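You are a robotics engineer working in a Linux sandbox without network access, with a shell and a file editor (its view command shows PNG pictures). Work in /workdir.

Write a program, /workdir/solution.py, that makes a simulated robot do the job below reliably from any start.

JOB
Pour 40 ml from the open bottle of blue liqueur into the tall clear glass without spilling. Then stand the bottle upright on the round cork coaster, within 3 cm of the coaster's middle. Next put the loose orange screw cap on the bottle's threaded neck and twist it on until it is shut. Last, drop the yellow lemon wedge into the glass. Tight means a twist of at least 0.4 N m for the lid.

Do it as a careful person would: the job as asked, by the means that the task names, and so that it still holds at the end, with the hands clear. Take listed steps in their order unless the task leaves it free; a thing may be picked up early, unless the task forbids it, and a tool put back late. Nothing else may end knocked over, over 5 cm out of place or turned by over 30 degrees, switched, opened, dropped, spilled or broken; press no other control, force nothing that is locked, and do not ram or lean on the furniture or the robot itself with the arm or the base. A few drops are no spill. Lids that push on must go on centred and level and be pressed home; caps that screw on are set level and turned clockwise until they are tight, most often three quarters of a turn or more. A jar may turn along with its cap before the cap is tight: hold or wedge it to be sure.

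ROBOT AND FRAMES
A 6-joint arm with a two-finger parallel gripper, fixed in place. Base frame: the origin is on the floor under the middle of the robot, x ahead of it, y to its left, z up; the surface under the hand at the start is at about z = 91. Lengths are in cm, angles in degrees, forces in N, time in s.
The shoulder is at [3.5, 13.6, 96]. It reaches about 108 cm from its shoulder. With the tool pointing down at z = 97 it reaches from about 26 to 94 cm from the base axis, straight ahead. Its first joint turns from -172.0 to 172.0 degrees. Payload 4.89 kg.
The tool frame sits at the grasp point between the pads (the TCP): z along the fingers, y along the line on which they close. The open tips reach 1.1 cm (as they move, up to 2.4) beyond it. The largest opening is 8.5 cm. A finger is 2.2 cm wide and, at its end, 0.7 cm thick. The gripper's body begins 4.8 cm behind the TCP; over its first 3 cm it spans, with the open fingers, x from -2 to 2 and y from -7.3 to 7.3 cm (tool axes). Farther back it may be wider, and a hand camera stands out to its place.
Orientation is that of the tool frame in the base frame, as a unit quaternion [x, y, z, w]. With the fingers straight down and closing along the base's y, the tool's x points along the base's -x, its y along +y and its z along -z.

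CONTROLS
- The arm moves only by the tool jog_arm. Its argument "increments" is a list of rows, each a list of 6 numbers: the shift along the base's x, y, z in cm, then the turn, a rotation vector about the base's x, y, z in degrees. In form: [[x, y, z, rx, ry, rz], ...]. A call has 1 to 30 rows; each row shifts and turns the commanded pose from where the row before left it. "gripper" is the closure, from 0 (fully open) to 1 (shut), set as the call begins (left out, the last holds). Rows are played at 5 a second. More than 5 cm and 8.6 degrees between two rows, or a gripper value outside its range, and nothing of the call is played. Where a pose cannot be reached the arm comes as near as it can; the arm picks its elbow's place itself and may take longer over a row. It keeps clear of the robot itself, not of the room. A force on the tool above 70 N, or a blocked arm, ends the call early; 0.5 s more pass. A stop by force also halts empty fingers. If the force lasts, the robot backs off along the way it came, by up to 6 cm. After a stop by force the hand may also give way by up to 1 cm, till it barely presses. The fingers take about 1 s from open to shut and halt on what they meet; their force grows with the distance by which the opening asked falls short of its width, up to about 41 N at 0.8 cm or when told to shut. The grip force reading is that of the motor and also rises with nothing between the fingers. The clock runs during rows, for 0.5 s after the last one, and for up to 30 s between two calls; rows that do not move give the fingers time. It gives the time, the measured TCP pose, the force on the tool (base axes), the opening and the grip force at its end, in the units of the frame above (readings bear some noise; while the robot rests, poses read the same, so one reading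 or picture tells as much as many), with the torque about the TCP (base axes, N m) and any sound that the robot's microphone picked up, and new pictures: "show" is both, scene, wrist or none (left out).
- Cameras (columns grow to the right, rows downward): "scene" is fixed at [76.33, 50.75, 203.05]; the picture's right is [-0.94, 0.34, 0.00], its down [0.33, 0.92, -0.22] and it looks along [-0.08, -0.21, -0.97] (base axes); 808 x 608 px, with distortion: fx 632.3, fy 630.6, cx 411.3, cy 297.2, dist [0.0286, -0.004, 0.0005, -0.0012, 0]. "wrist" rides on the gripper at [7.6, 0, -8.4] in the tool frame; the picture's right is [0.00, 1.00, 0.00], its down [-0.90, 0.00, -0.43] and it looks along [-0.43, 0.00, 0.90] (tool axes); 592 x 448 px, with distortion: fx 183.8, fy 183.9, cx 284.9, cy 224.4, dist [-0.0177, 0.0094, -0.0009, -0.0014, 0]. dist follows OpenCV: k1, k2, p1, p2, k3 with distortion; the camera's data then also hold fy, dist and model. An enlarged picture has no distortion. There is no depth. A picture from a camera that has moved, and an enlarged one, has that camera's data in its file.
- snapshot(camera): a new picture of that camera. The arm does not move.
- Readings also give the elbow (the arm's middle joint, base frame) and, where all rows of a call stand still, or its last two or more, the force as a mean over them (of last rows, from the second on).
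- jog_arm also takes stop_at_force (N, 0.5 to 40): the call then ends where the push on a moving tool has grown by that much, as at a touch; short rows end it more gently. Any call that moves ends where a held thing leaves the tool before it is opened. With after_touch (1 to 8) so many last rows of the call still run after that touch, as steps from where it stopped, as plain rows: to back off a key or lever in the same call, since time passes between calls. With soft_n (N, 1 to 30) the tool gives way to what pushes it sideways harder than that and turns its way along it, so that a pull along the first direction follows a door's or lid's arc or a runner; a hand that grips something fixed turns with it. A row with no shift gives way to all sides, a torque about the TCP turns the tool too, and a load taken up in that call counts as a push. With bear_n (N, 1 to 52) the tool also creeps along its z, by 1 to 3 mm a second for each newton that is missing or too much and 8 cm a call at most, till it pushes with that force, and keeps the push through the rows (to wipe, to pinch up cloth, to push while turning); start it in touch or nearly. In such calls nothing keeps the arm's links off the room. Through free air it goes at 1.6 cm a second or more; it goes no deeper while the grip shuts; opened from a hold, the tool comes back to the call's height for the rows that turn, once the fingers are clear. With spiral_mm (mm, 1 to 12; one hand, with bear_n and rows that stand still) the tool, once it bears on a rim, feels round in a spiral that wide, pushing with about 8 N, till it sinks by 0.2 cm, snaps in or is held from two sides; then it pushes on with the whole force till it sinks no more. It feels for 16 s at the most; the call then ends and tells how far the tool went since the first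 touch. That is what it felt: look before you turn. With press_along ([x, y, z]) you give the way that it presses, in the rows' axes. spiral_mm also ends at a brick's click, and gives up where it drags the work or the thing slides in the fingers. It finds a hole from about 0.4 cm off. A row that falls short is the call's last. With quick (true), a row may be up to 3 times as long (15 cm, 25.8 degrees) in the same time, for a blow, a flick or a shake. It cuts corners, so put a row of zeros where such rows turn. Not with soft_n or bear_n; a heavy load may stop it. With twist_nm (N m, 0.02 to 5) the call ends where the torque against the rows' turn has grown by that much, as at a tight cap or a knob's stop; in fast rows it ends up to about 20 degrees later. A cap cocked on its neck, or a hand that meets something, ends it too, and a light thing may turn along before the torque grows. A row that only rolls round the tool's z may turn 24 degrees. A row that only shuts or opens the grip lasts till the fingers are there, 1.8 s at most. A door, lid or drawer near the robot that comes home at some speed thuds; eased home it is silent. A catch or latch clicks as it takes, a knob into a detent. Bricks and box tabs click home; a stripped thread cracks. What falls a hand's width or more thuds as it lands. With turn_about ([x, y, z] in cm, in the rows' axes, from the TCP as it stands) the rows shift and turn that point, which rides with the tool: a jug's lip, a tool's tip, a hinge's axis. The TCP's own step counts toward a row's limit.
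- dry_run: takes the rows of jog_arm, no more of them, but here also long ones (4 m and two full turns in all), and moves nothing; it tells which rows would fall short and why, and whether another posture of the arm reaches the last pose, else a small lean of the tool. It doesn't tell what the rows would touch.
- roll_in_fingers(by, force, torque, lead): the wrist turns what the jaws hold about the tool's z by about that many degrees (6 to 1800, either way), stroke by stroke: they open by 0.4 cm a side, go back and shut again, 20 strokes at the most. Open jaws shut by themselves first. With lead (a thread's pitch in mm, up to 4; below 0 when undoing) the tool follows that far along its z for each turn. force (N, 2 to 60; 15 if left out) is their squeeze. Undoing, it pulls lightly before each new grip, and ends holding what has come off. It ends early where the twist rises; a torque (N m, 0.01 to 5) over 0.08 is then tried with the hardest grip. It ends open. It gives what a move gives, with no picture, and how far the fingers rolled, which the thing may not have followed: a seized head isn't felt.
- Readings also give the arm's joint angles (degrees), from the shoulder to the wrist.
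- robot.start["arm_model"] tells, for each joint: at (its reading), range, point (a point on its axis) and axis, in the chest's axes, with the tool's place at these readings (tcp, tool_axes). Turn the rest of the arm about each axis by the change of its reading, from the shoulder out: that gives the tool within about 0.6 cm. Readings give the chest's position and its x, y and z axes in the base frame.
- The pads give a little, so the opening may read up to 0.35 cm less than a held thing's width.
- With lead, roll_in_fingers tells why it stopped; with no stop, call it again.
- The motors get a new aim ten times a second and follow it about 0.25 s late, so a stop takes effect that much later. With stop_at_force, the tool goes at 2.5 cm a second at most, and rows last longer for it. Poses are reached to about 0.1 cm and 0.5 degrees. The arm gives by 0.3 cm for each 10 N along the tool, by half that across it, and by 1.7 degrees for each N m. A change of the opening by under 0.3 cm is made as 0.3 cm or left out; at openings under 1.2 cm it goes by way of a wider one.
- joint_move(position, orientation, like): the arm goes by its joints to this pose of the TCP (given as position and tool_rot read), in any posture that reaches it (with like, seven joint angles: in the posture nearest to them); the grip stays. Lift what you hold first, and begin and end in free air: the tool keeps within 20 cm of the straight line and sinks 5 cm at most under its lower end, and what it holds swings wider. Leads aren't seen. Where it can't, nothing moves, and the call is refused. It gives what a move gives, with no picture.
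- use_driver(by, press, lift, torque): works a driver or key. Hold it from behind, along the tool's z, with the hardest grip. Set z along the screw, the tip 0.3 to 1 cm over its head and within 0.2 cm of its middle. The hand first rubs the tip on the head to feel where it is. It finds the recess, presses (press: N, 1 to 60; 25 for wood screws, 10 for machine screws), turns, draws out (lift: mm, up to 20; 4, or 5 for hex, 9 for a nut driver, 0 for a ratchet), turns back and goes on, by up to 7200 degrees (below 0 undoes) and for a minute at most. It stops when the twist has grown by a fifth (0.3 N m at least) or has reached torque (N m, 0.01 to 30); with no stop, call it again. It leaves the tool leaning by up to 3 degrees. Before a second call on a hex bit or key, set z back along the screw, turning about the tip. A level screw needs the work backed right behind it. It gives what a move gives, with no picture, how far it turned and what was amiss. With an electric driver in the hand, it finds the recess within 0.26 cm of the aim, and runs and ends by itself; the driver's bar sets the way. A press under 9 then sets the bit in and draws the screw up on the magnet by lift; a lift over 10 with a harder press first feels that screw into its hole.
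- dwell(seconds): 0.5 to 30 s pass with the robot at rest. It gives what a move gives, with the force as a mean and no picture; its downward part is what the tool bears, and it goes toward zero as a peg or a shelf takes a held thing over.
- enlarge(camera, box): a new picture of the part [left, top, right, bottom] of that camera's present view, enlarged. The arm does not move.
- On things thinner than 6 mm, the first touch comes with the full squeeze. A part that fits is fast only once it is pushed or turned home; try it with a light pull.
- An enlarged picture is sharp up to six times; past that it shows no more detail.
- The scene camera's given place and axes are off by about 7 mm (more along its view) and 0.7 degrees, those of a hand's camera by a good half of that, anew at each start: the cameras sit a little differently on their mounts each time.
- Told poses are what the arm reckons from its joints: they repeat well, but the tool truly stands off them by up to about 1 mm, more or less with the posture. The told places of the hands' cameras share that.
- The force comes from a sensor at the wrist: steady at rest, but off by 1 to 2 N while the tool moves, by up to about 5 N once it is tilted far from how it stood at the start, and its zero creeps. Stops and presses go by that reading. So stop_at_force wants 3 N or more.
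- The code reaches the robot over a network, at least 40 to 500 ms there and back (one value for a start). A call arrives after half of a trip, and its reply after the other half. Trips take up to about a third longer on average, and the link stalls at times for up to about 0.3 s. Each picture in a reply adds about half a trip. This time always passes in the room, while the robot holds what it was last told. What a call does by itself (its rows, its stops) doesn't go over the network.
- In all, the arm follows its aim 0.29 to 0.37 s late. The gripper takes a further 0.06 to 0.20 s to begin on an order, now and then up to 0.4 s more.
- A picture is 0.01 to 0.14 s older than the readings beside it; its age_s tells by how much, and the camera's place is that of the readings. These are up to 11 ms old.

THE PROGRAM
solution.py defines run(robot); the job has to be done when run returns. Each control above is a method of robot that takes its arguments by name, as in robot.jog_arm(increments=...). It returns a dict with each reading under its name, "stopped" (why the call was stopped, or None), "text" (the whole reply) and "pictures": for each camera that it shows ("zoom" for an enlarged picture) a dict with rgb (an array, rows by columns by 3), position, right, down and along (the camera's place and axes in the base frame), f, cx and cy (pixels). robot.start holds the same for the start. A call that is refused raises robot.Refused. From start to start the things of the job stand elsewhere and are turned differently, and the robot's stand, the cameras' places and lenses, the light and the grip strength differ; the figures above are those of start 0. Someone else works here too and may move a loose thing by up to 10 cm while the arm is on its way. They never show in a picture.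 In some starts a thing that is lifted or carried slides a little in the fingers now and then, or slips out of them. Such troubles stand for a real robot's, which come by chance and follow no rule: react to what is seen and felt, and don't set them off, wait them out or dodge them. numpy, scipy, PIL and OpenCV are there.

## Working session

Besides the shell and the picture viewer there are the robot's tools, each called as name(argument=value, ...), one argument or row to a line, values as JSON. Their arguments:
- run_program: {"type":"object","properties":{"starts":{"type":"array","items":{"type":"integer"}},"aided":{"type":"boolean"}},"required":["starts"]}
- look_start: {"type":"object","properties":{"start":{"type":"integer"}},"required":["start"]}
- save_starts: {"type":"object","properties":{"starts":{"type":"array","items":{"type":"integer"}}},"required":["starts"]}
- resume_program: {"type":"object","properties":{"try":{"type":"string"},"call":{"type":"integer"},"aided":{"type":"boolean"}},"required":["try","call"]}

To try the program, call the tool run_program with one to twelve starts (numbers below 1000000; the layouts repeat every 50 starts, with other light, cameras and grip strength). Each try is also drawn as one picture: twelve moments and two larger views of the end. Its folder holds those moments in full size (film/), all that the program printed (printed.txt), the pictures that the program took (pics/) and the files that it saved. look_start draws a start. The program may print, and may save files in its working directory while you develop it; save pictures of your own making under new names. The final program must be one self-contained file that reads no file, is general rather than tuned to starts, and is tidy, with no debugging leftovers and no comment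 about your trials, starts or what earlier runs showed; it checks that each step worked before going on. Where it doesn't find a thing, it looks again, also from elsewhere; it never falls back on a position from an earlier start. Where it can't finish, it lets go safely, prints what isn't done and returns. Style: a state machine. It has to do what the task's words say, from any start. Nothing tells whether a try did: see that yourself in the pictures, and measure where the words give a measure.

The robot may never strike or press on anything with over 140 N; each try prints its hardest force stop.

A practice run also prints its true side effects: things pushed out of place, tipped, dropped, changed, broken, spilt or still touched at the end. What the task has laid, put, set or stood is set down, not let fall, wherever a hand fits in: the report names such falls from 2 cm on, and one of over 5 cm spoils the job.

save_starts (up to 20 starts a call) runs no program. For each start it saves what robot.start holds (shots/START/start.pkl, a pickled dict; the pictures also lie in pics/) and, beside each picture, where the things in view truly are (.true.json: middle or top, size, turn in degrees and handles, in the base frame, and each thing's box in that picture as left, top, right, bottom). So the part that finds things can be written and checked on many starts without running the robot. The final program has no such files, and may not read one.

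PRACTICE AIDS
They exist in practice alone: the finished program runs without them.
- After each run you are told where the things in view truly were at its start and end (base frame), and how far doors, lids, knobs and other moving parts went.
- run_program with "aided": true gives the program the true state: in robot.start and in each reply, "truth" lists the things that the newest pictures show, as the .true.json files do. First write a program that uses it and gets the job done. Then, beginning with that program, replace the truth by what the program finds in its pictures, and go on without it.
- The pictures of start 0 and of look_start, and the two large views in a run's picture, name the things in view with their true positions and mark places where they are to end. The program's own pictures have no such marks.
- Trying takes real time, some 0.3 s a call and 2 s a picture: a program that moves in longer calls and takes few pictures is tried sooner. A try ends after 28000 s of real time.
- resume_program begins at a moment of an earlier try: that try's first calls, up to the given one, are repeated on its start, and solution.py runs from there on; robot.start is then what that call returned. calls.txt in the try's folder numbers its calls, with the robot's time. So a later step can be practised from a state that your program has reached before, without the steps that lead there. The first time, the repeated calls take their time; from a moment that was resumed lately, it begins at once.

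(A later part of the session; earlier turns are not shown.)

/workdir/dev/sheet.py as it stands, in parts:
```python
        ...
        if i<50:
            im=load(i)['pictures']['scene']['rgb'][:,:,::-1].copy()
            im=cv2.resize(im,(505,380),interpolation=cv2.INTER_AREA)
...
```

View /workdir/dev/sheet0.jpg

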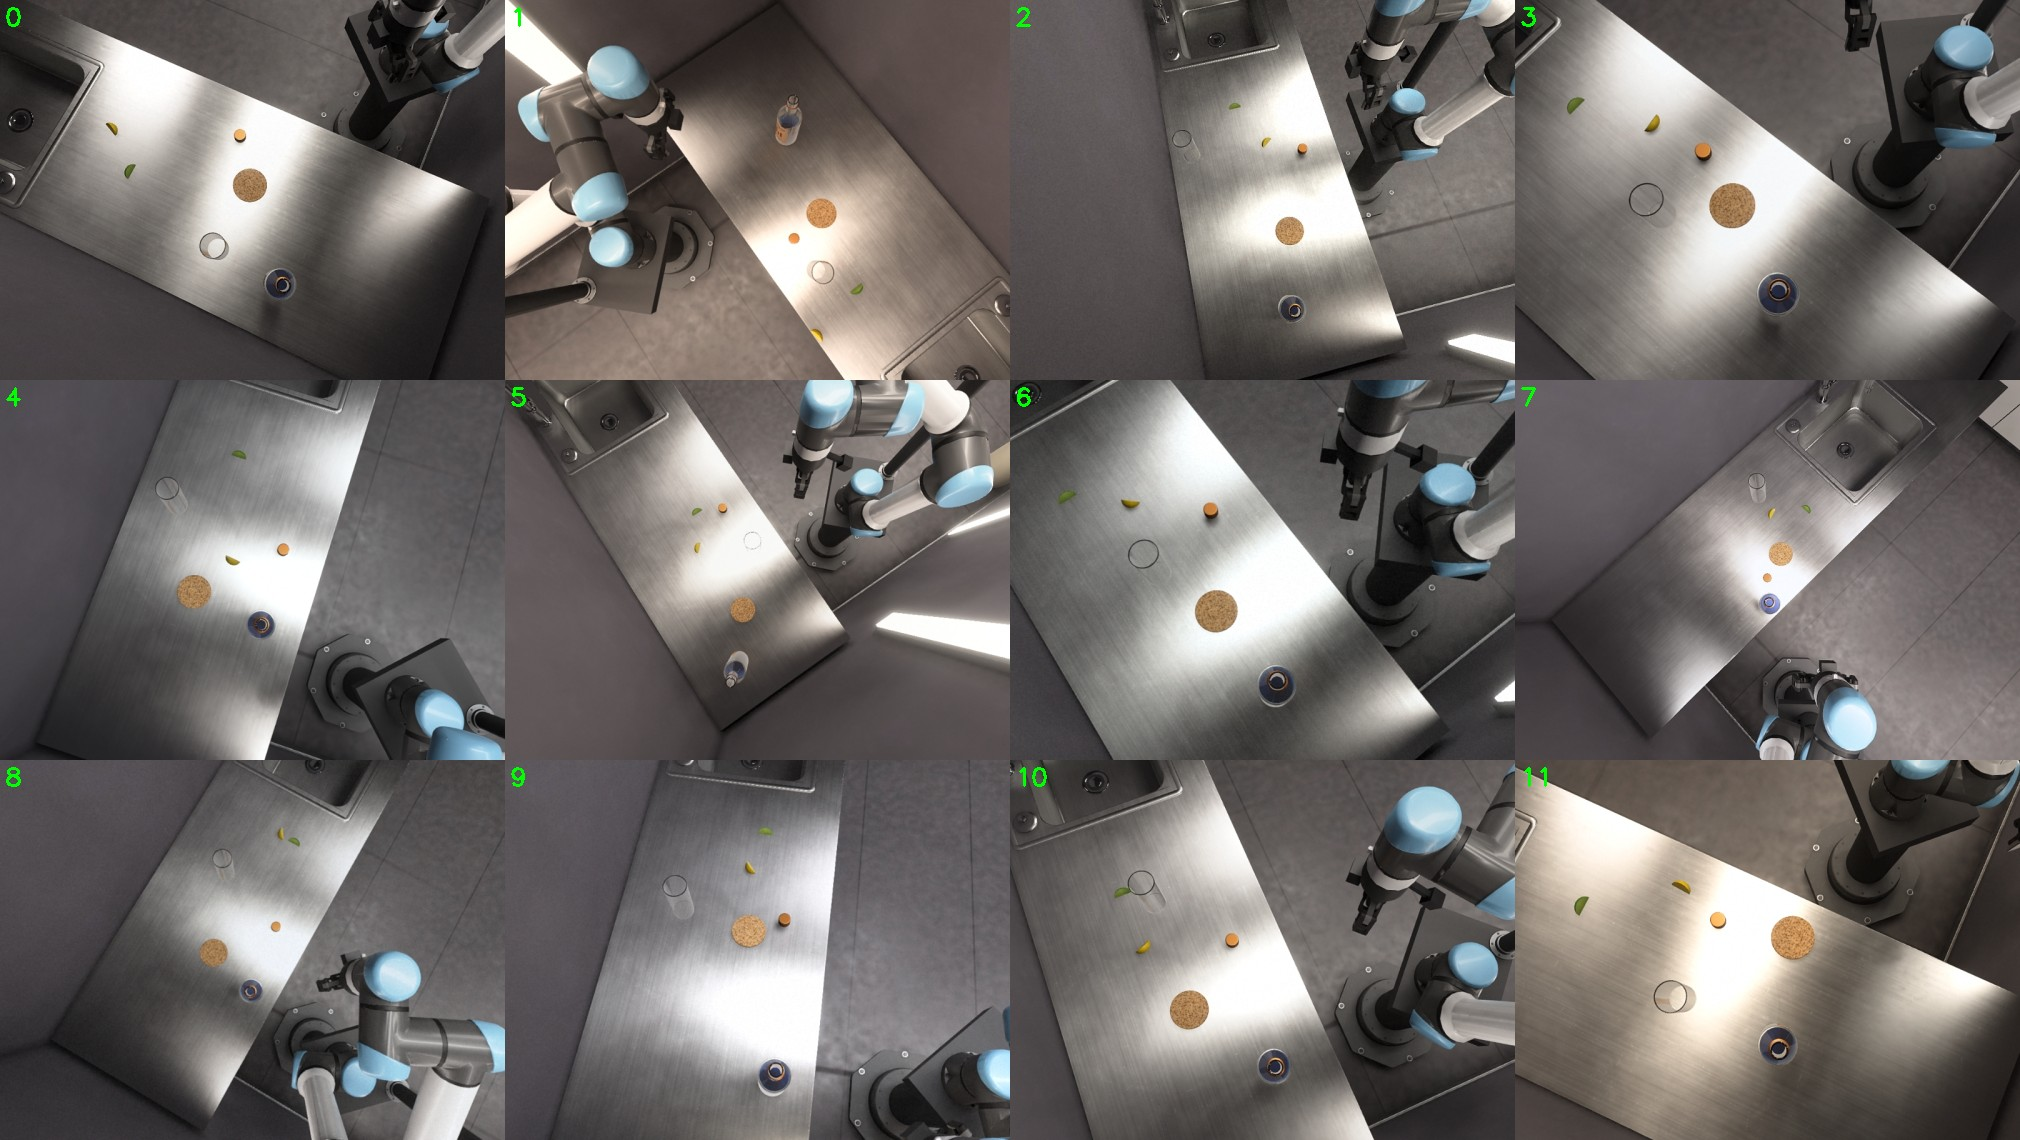

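View /workdir/dev/sheet1.jpg

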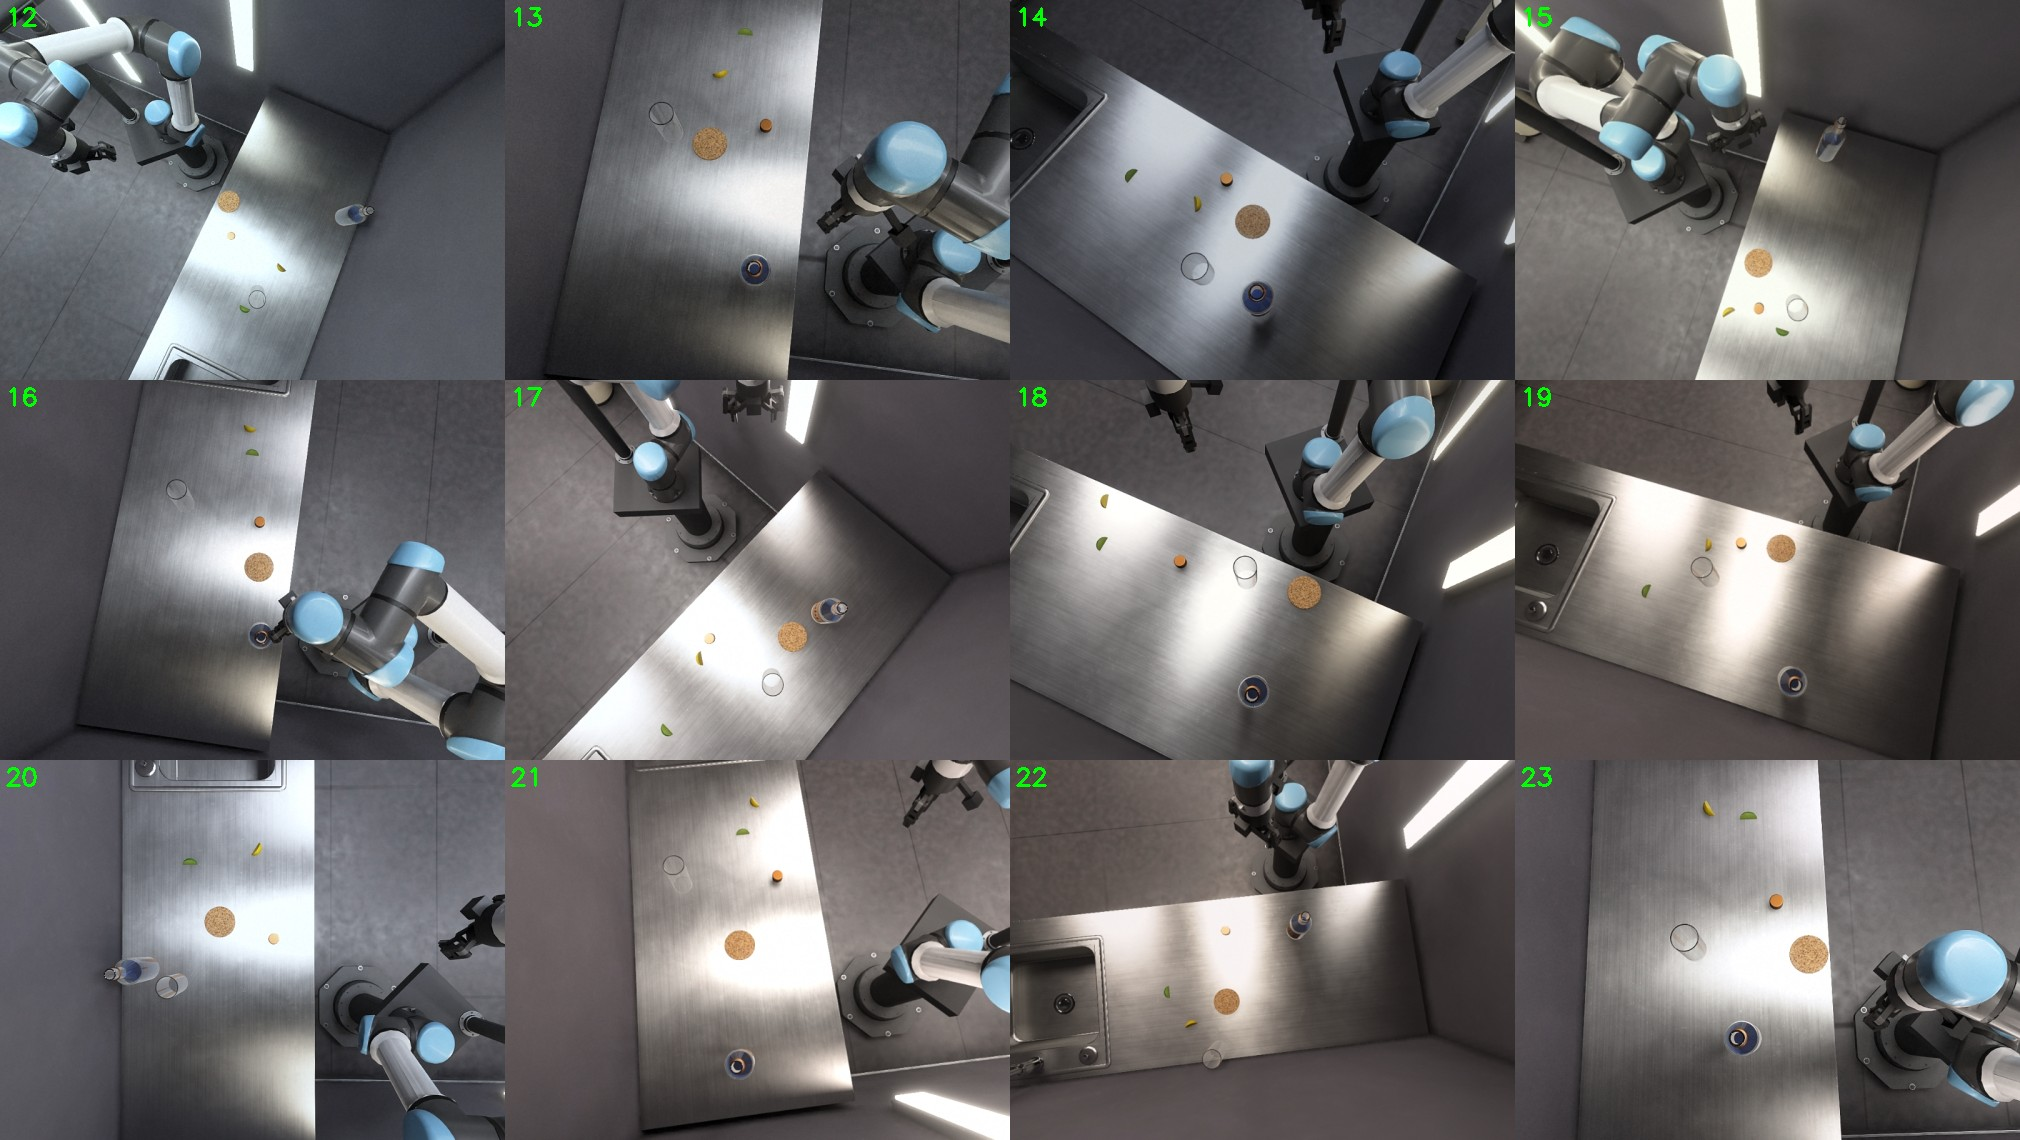

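View /workdir/dev/sheet2.jpg

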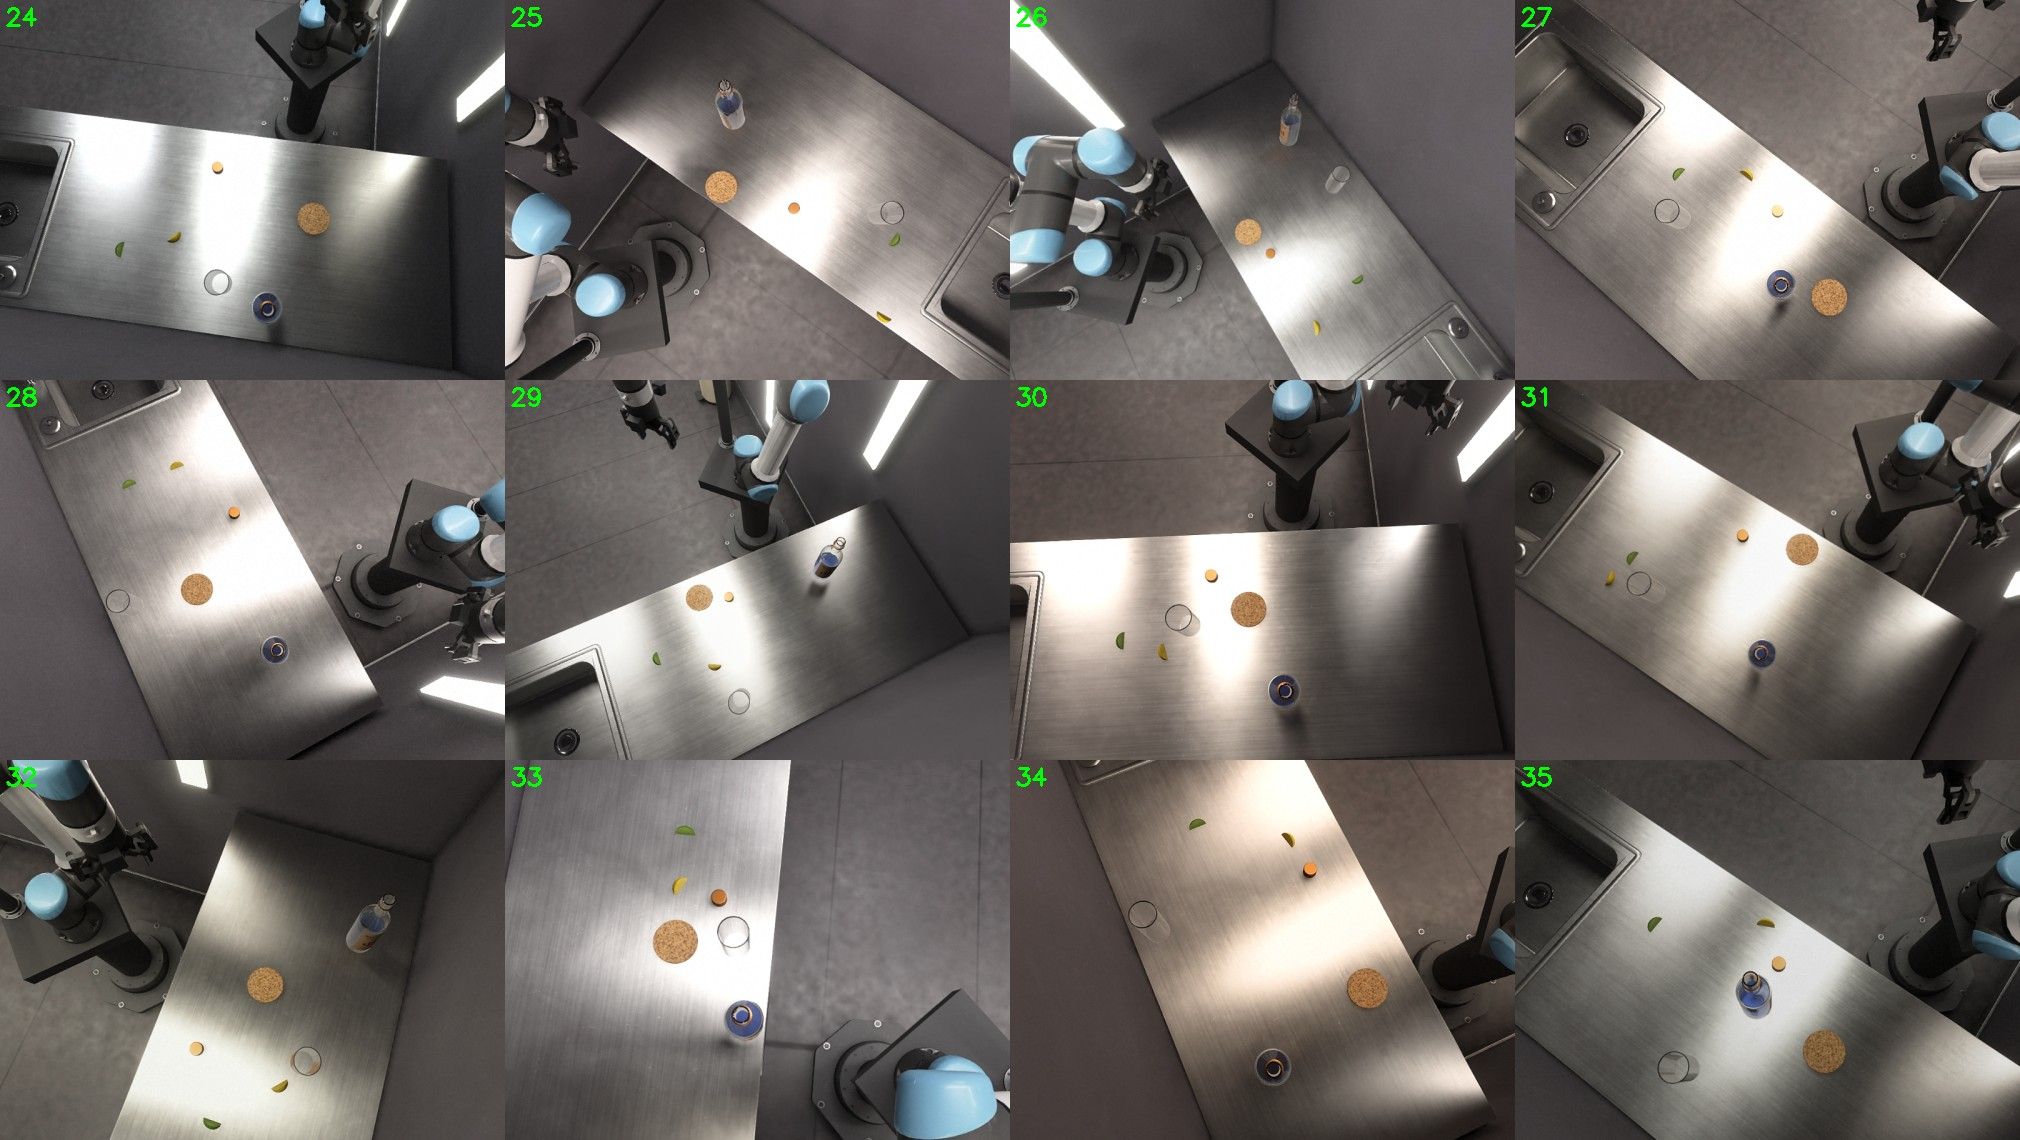

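View /workdir/dev/sheet3.jpg

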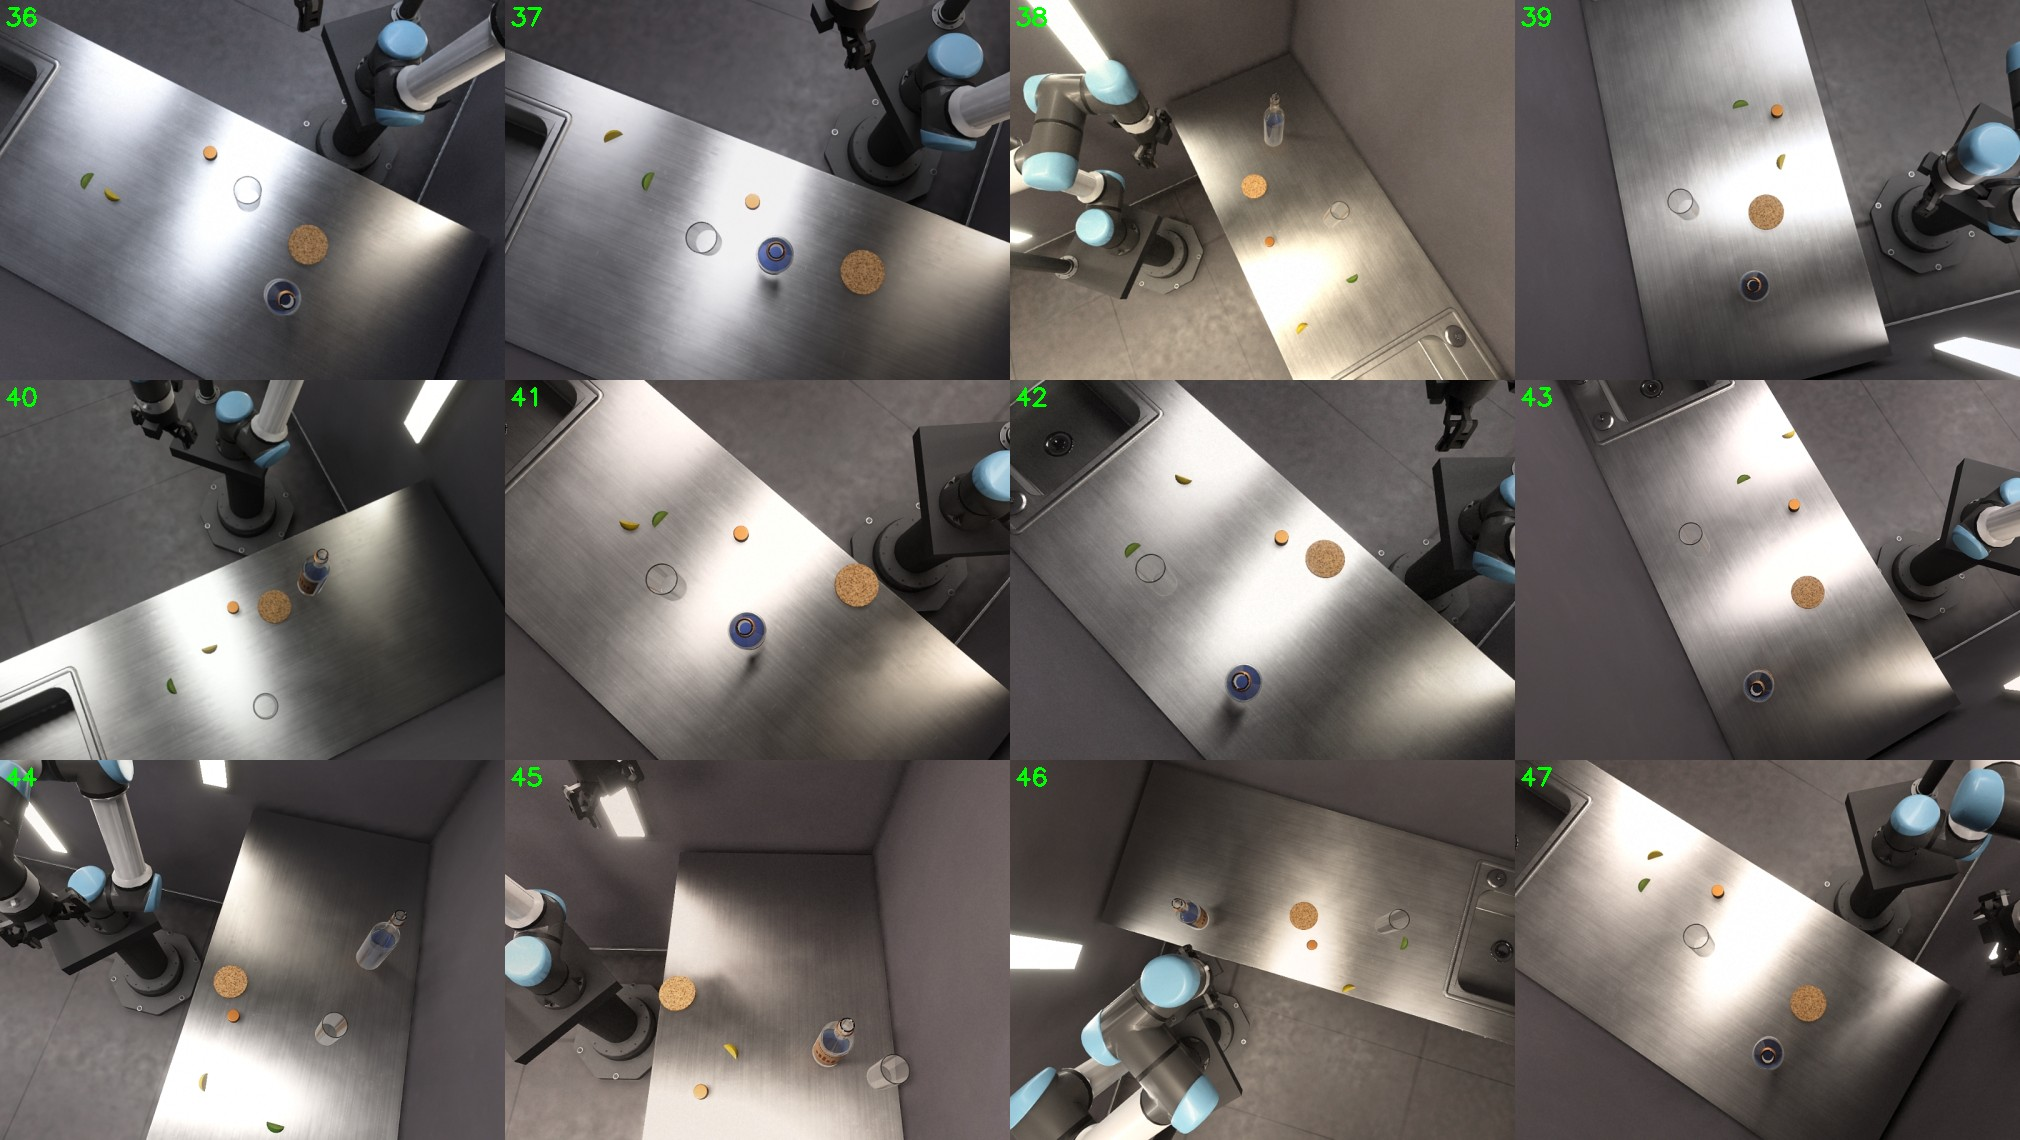

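```bash
cd /workdir; cat > dev/lib.py <<'E'
import numpy as np, cv2, pickle, json
from scipy.spatial.transform import Rotation as Rot
np.set_printoptions(precision=2,suppress=True,linewidth=200)
UP=np.array([0,0,1.])
def rot(axis,deg): 
    a=np.asarray(axis,float); return Rot.from_rotvec(a/np.linalg.norm(a)*np.radians(deg)).as_matrix()
def rotvec(R): return np.degrees(Rot.from_matrix(R).as_rotvec())
def heading(az): return np.array([np.cos(np.radians(az)),np.sin(np.radians(az)),0.])
def frame(z,x):
    z=np.asarray(z,float);z=z/np.linalg.norm(z); x=np.asarray(x,float); x=x-z*(x@z); x/=np.linalg.norm(x)
    return np.column_stack([x,np.cross(z,x),z])
def side(az): return frame(heading(az),UP)
def down(az,lean=0):
    "camera side (tool x) toward az; lean tips fingers toward az"
    return frame(-UP*np.cos(np.radians(lean))+heading(az)*np.sin(np.radians(lean)),heading(az)*np.cos(np.radians(lean))+UP*np.sin(np.radians(lean)))
BASE=np.array([6,0,96.]);L1,L2,D4,D5,D6=42.5,39.2,13.4,10.,24.2
LIM=np.array([[-170,170],[-95,112],[2,164],[-66,273],[-170,170],[-175,175.]])
def fk(q):
    R0=rot(UP,q[0]); s=np.radians
    el=BASE+R0@[L1*np.sin(s(q[1])),0,L1*np.cos(s(q[1]))]
    w1=el+R0@[L2*np.sin(s(q[1]+q[2])),0,L2*np.cos(s(q[1]+q[2]))]
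    w2=w1+R0[:,1]*D4
    Ra=R0@rot([0,1,0],q[1]+q[2]-q[3]); w3=w2+Ra[:,0]*D5
    R=Ra@rot([-1,0,0],q[4]-90)@np.diag([-1,1,-1.])@rot(UP,q[5])
    return w3+R[:,2]*D6,R,(el,w1,w2,w3)
def ik(p,R,flip):
    w=p-R[:,2]*D6-BASE; r=np.hypot(w[0],w[1])
    if r<D4+1: return None
    q0=np.degrees(np.arctan2(w[1],w[0])-np.arcsin(D4/r)); R0=rot(UP,q0)
    z=R0.T@R[:,2]; w=R0.T@w
    q4=flip*np.degrees(np.arccos(np.clip(z[1],-1,1)))
    a=np.degrees(np.arctan2(-flip*z[0],-flip*z[2]))
    x,h=w[0]-D5*np.cos(np.radians(a)),w[2]+D5*np.sin(np.radians(a))
    c=(x*x+h*h-L1*L1-L2*L2)/(2*L1*L2)
    if abs(c)>1: return None
    q2=np.arccos(c); q1=np.arctan2(x,h)-np.arctan2(L2*np.sin(q2),L1+L2*np.cos(q2))
    q1,q2=np.degrees(q1),np.degrees(q2); q3=(q1+q2-a+76)%360-76
    M=(R0@rot([0,1,0],a)@rot([-1,0,0],q4-90)@np.diag([-1,1,-1.])).T@R
    return np.array([q0,q1,q2,q3,q4,np.degrees(np.arctan2(M[1,0],M[0,0]))])
def q7(q): return [float(v) for v in (q[0],q[1],0,*q[2:])]
def q6(r): q=r['joint angles']; return np.array([q[0],q[1],*q[3:]])
def pose(r): return np.array(r['position'],float),Rot.from_quat(r['tool_rot']).as_matrix()
def project(c,P):
    d=np.asarray(P,float)-c['position']; z=d@c['along']; x=d@c['right']/z; y=d@c['down']/z
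    if c.get('dist') is not None:
        k1,k2,p1,p2,k3=c['dist']; r2=x*x+y*y; g=1+r2*(k1+r2*(k2+r2*k3))
        x,y=x*g+2*p1*x*y+p2*(r2+2*x*x),y*g+p1*(r2+2*y*y)+2*p2*x*y
    return np.stack([c['cx']+c['f']*x,c['cy']+c.get('fy',c['f'])*y],-1)
def rays(c,uv):
    uv=np.asarray(uv,float); x0=(uv[...,0]-c['cx'])/c['f']; y0=(uv[...,1]-c['cy'])/c.get('fy',c['f']); x,y=x0,y0
    if c.get('dist') is not None:
        k1,k2,p1,p2,k3=c['dist']
        for _ in range(10):
            r2=x*x+y*y; g=1+r2*(k1+r2*(k2+r2*k3))
            x,y=(x0-2*p1*x*y-p2*(r2+2*x*x))/g,(y0-p1*(r2+2*y*y)-2*p2*x*y)/g
    return x[...,None]*c['right']+y[...,None]*c['down']+c['along']
def on_plane(c,uv,z):
    d=rays(c,uv); return c['position']+d*((z-c['position'][2])/d[...,2])[...,None]
def ortho(c,z,x0,x1,y0,y1,res):
    X,Y=np.meshgrid(np.arange(x0,x1,res),np.arange(y1,y0,-res))
    uv=project(c,np.stack([X,Y,np.full_like(X,z)],-1)).astype(np.float32)
    return cv2.remap(c['rgb'],uv[...,0],uv[...,1],cv2.INTER_LINEAR)
def load(i): return pickle.load(open(f'/workdir/shots/{i}/start.pkl','rb'))
def truth(i):
    T={}
    for c in('scene','wrist'):
        for t in json.load(open(f'/workdir/shots/{i}/pics/000_{c}.true.json'))['things']: T.setdefault(t['name'],t)
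    return T
class Arm:
    def __init__(s,robot): s.robot=robot; s.r=robot.start; s.p,s.R=pose(s.r); s.n=0
    def take(s,r): s.r=r; s.p,s.R=pose(r); return r
    def jog(s,rows,**k): return s.take(s.robot.jog_arm(increments=np.asarray(rows,float).tolist(),**k))
    def go(s,p=None,R=None,v=4,w=7,**k):
        p=s.p if p is None else np.asarray(p,float); R=s.R if R is None else R
        dp=p-s.p; dr=rotvec(R@s.R.T); n=int(max(1,np.ceil(np.linalg.norm(dp)/v),np.ceil(np.linalg.norm(dr)/w)))
        row=np.r_[dp,dr]/n
        while n>0:
            m=min(n,30); r=s.jog([row]*m,**k); n-=m
            if r['stopped']: break
        return r
    def jmove(s,p,R,flip):
        q=ik(np.asarray(p,float),R,flip)
        return s.take(s.robot.joint_move(position=[float(v) for v in p],orientation=Rot.from_matrix(R).as_quat().tolist(),like=q7(q)))
    def grip(s,gap,n=1,**k): return s.jog([[0]*6]*n,gripper=float(np.clip(1-gap/8.5,0,1)),**k)
    def keep(s,name,r):
        d=dict(r); pickle.dump(d,open(name+'.pkl','wb')); return r
    def snap(s,cam,name): return s.keep(name,s.robot.snapshot(camera=cam))
    def zoom(s,cam,box,name): return s.keep(name,s.robot.enlarge(camera=cam,box=[float(b) for b in box]))
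E
cat > dev/t1.py <<'E'
from lib import *
for i in (0,1,12,45):
    s=load(i); q=q6(s); p,R=pose(s); P,RR,_=fk(q); print(P-p,rotvec(RR@R.T),ik(p,R,1)-q, ik(p,R,-1))
ims=[]
for i in range(50):
    s=load(i); c=s['pictures']['scene']
    o=ortho(c,91,-20,160,-60,120,0.6)[:,:,::-1].copy(); cv2.putText(o,str(i),(5,20),0,0.7,(0,255,0),2); cv2.circle(o,(int(26/0.6),200),4,(0,0,255),-1); ims.append(o)
cv2.imwrite('o.jpg',np.vstack([np.hstack(ims[r*6:r*6+6]) for r in range(4)]))
E
cd dev; python3 t1.py
```

```text
[ 0.   -0.01 -0.02] [-0.02  0.02 -0.1 ] [ 0.01 -0.   -0.03 -0.   -0.01 -0.09] [  10.61   16.15   44.39  240.56  -89.89 -169.39]
[-0.01 -0.01 -0.  ] [0. 0. 0.] [ 0.01  0.03 -0.02  0.    0.    0.01] [  32.81   10.46   51.74  242.19  -90.   -147.19]
[ 0.06 -0.01 -0.04] [ 0.03 -0.01 -0.  ] [-0.05 -0.04 -0.04 -0.06  0.03 -0.05] [-49.95  10.79  45.45 236.15 -89.93 130.05]
[-0.01 -0.02 -0.02] [-0.08  0.06  0.  ] [ 0.01 -0.02  0.01  0.09  0.    0.01] [  51.21   20.51   27.61  228.13  -90.   -128.79]
```

View /workdir/dev/o.jpg

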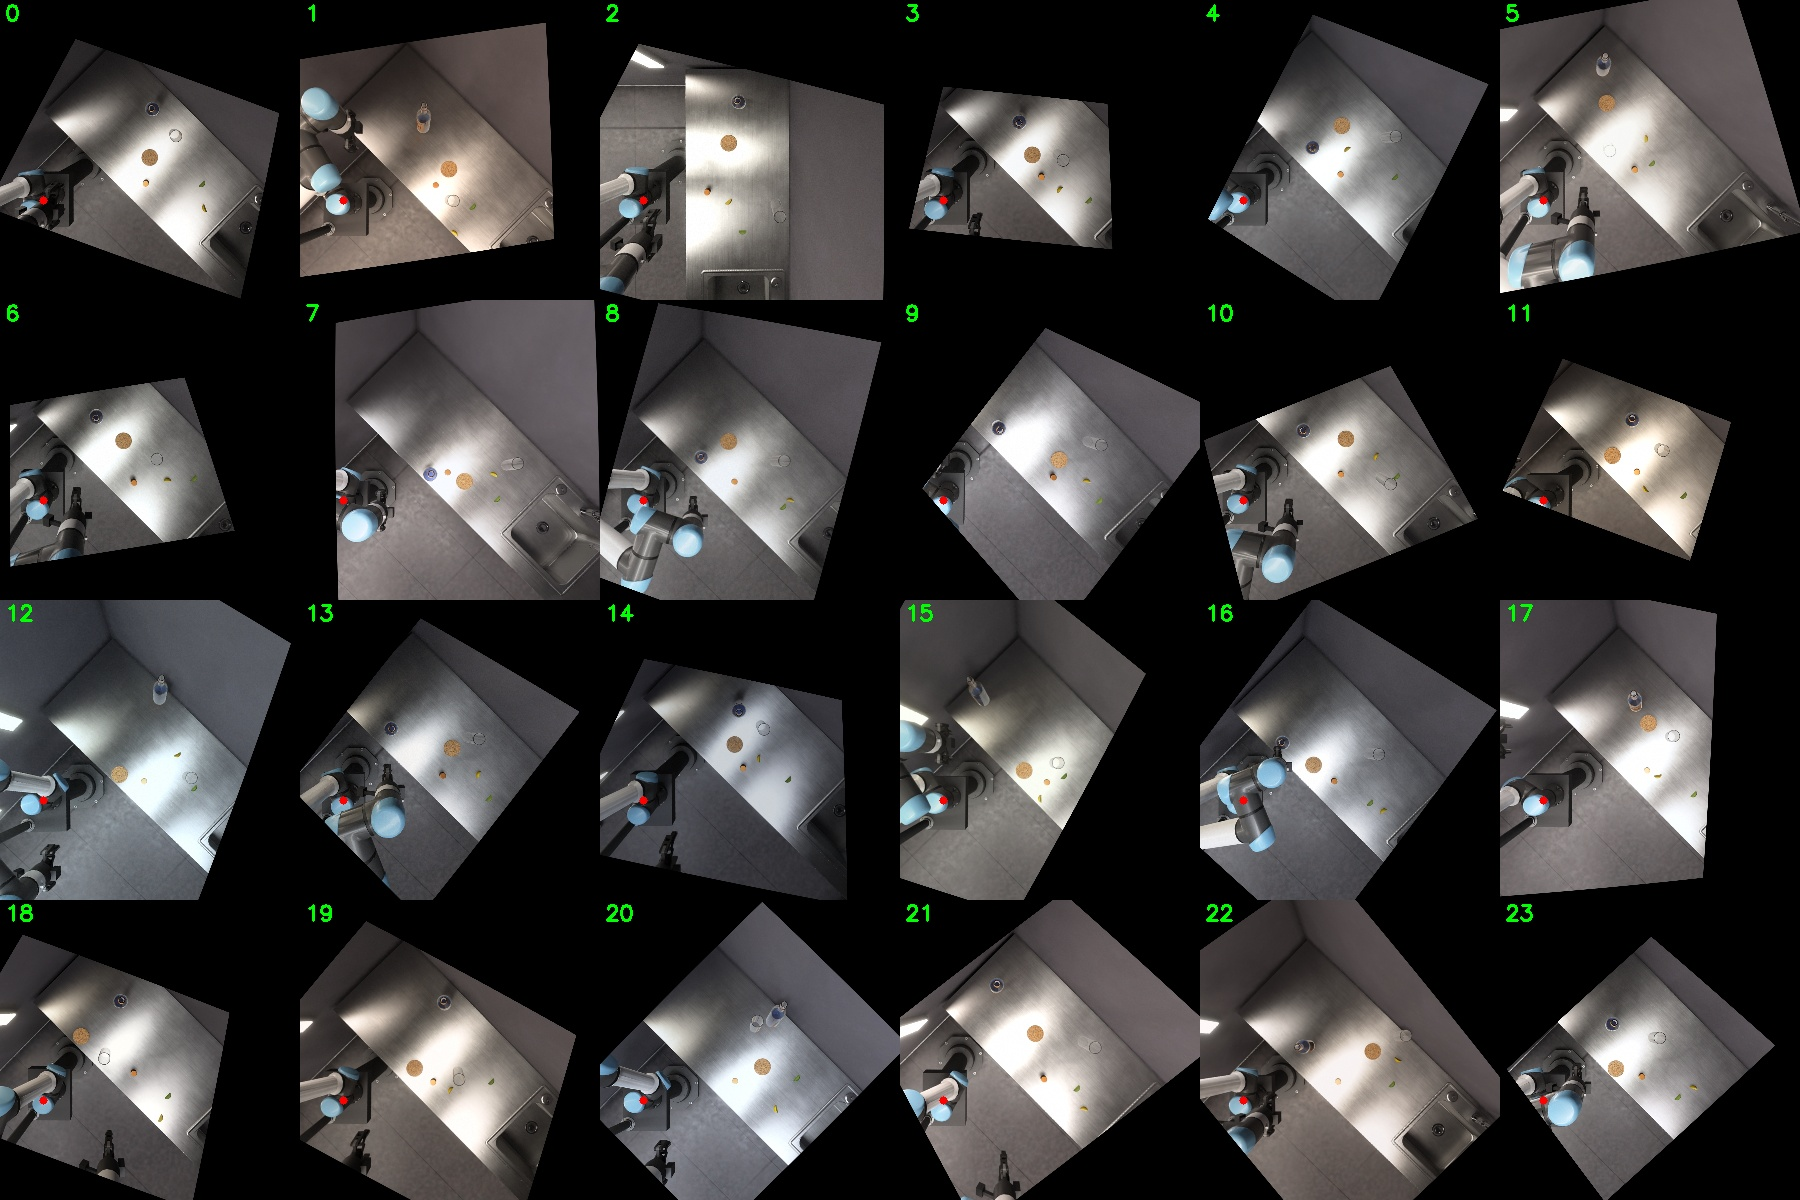

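```bash
cd /workdir; cat > solution.py <<'E'
import sys,os; sys.path.insert(0,'/workdir/dev')
from lib import *
def run(robot):
    print(os.getcwd(), [a for a in dir(robot) if not a.startswith('_')])
    A=Arm(robot); print(robot.start.get('truth'))
    B=np.array([72.6,54.7,91]);G=np.array([84.8,40.5,91])
    r=A.zoom('scene',[300,170,500,320],'z0'); print({k:(v if k!='pictures' else {c:{a:(b.shape if a=='rgb' else b) for a,b in p.items()} for c,p in v.items()}) for k,v in r.items()})
    A.zoom('scene',[310,360,490,495],'z1')
    h=heading(45)
    r=A.jmove(B-h*25+UP*40,side(45),-1); print(r['text'])
    r=A.go(B-h*25+UP*12,side(45)); print(r['text'])
    A.snap('wrist','w0'); A.snap('scene','s0')
    r=A.zoom('wrist',[150,0,450,300],'z2');print({c:{a:(b.shape if a=='rgb' else b) for a,b in p.items()} for c,p in r['pictures'].items()})
    r=A.go(B-h*10+UP*12,side(45)); A.snap('wrist','w1')
    r=A.go(B+UP*12,side(45),v=1); A.snap('wrist','w2')
    print(robot.dwell(seconds=2)['text'])
    r=A.grip(0,3); print(r['text'])
    r=A.go(A.p+UP*5,v=1); print(r['text']); A.snap('wrist','w3')
    for i in range(6): r=robot.dwell(seconds=2); print(r['time'],r['ft_force'],r['wrist_torque'])
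    print(r['text']); print(r.keys())
E
```

```text
(no output)
```

run_program(
  starts=[0],
  aided=true,
)

```text
start 0: the program ran to its end; ended at 34 s after 21 calls; force stops 0; side effects: spare blue is still touched; picture: runs/005_start0/film.png
truly, at the start (base frame, cm): blue curacao bottle middle [72.6, 54.7, 105.9], turned 104.0 degrees; tall glass middle [84.8, 40.5, 98.5], turned -53.0 degrees; coaster middle [70.2, 26.2, 91.3], turned -139.0 degrees; lemon wedge middle [102.6, -4.5, 91.9], turned 110.0 degrees
truly, at the end (base frame, cm): blue curacao bottle middle [72.6, 54.7, 110.8], turned 104.0 degrees; tall glass middle [84.8, 40.5, 98.5], turned -53.0 degrees; coaster middle [70.2, 26.2, 91.3], turned -139.0 degrees; lemon wedge middle [102.6, -4.5, 91.9], turned 110.0 degrees
truly, parts that move: top bar sink unit drawer slides from 0 (shut) to 475 (open) mm: 0 at the start, 0 to 0 on the way, 0 at the end; second bar sink unit drawer slides from 0 (shut) to 475 (open) mm: 0 at the start, 0 to 0 on the way, 0 at the end
axes: [[1.0, 0.0, 0.0], [0.0, 1.0, 0.0], [0.0, 0.0, 1.0]]
{'zoom': {'position': array([ 48.9 ,  31.14, 110.63]), 'right': array([ 0.71, -0.71, -0.  ]), 'down': array([-0.31, -0.3 , -0.9 ]), 'along': array([ 0.64,  0.64, -0.43]), 'f': 274.8, 'cx': 272.3, 'cy': 335.9, 'age_s': 0.072, 'rgb': (450, 592, 3)}}
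time: 14.2
position: [72.66, 54.74, 103.03]
tool_rot: [0.655, 0.271, 0.651, -0.271]
ft_force: [0.2, 0.7, -1.2]
mean force: [0.22, 0.71, -0.95]
wrist_torque: [-0.01, -0.39, -0.13]
finger_gap: 8.51
grasp_force: 0.0
joint angles: [24.8, 36.8, 0.0, 78.8, 25.3, -69.7, 0.0]
elbow: [28.81, 11.3, 130.09]
chest position: [-0.0, 0.01, 95.99]
chest axes: [[1.0, 0.0, 0.0], [0.0, 1.0, 0.0], [0.0, 0.0, 1.0]]
time: 16.1
position: [72.68, 54.72, 103.04]
tool_rot: [0.654, 0.269, 0.653, -0.272]
ft_force: [0.3, 0.3, -0.7]
mean force: [0.45, 0.49, -0.74]
wrist_torque: [-0.11, -0.35, -0.03]
finger_gap: 7.33
grasp_force: 39.9
joint angles: [24.7, 36.8, 0.0, 79.0, 25.7, -69.7, 0.2]
elbow: [28.81, 11.3, 130.09]
joints allow a turn about the tool's z of: [170.0, -170.0]
chest position: [-0.0, 0.01, 95.99]
chest axes: [[1.0, 0.0, 0.0], [0.0, 1.0, 0.0], [0.0, 0.0, 1.0]]
time: 17.8
position: [72.69, 54.77, 107.95]
tool_rot: [0.654, 0.27, 0.653, -0.272]
ft_force: [0.9, 0.7, -10.9]
wrist_torque: [-0.04, -0.33, -0.08]
finger_gap: 7.33
grasp_force: 39.8
joint angles: [24.8, 34.1, 0.0, 75.5, 19.6, -69.7, 0.2]
elbow: [27.39, 10.61, 131.18]
joints allow a turn about the tool's z of: [170.0, -170.0]
chest position: [0.02, 0.03, 95.99]
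chest axes: [[1.0, 0.0, -0.0002], [0.0, 1.0, -0.0002], [0.0002, 0.0002, 1.0]]
20.6 [1.0, 0.7, -11.1] [-0.04, -0.35, -0.05]
23.1 [1.0, 0.8, -11.0] [-0.04, -0.34, -0.06]
25.7 [0.8, 0.7, -11.1] [-0.03, -0.35, -0.08]
28.3 [0.9, 0.7, -11.1] [-0.04, -0.35, -0.06]
30.9 [0.9, 0.8, -10.9] [-0.05, -0.33, -0.07]
33.5 [1.0, 0.7, -11.1] [-0.04, -0.35, -0.05]
time: 33.5
position: [72.69, 54.77, 107.98]
tool_rot: [0.654, 0.27, 0.653, -0.272]
ft_force: [1.0, 0.7, -11.1]
mean force: [0.92, 0.75, -11.04]
wrist_torque: [-0.04, -0.35, -0.05]
finger_gap: 7.33
grasp_force: 40.6
joint angles: [24.8, 34.1, 0.0, 75.5, 19.6, -69.7, 0.2]
elbow: [27.39, 10.61, 131.18]
chest position: [0.02, 0.03, 95.99]
chest axes: [[1.0, 0.0, -0.0002], [0.0, 1.0, -0.0002], [0.0002, 0.0002, 1.0]]
dict_keys(['stopped', 'text', 'time', 'position', 'tool_rot', 'ft_force', 'mean force', 'wrist_torque', 'finger_gap', 'grasp_force', 'joint angles', 'elbow', 'chest position', 'chest axes', 'truth', 'pictures'])
```

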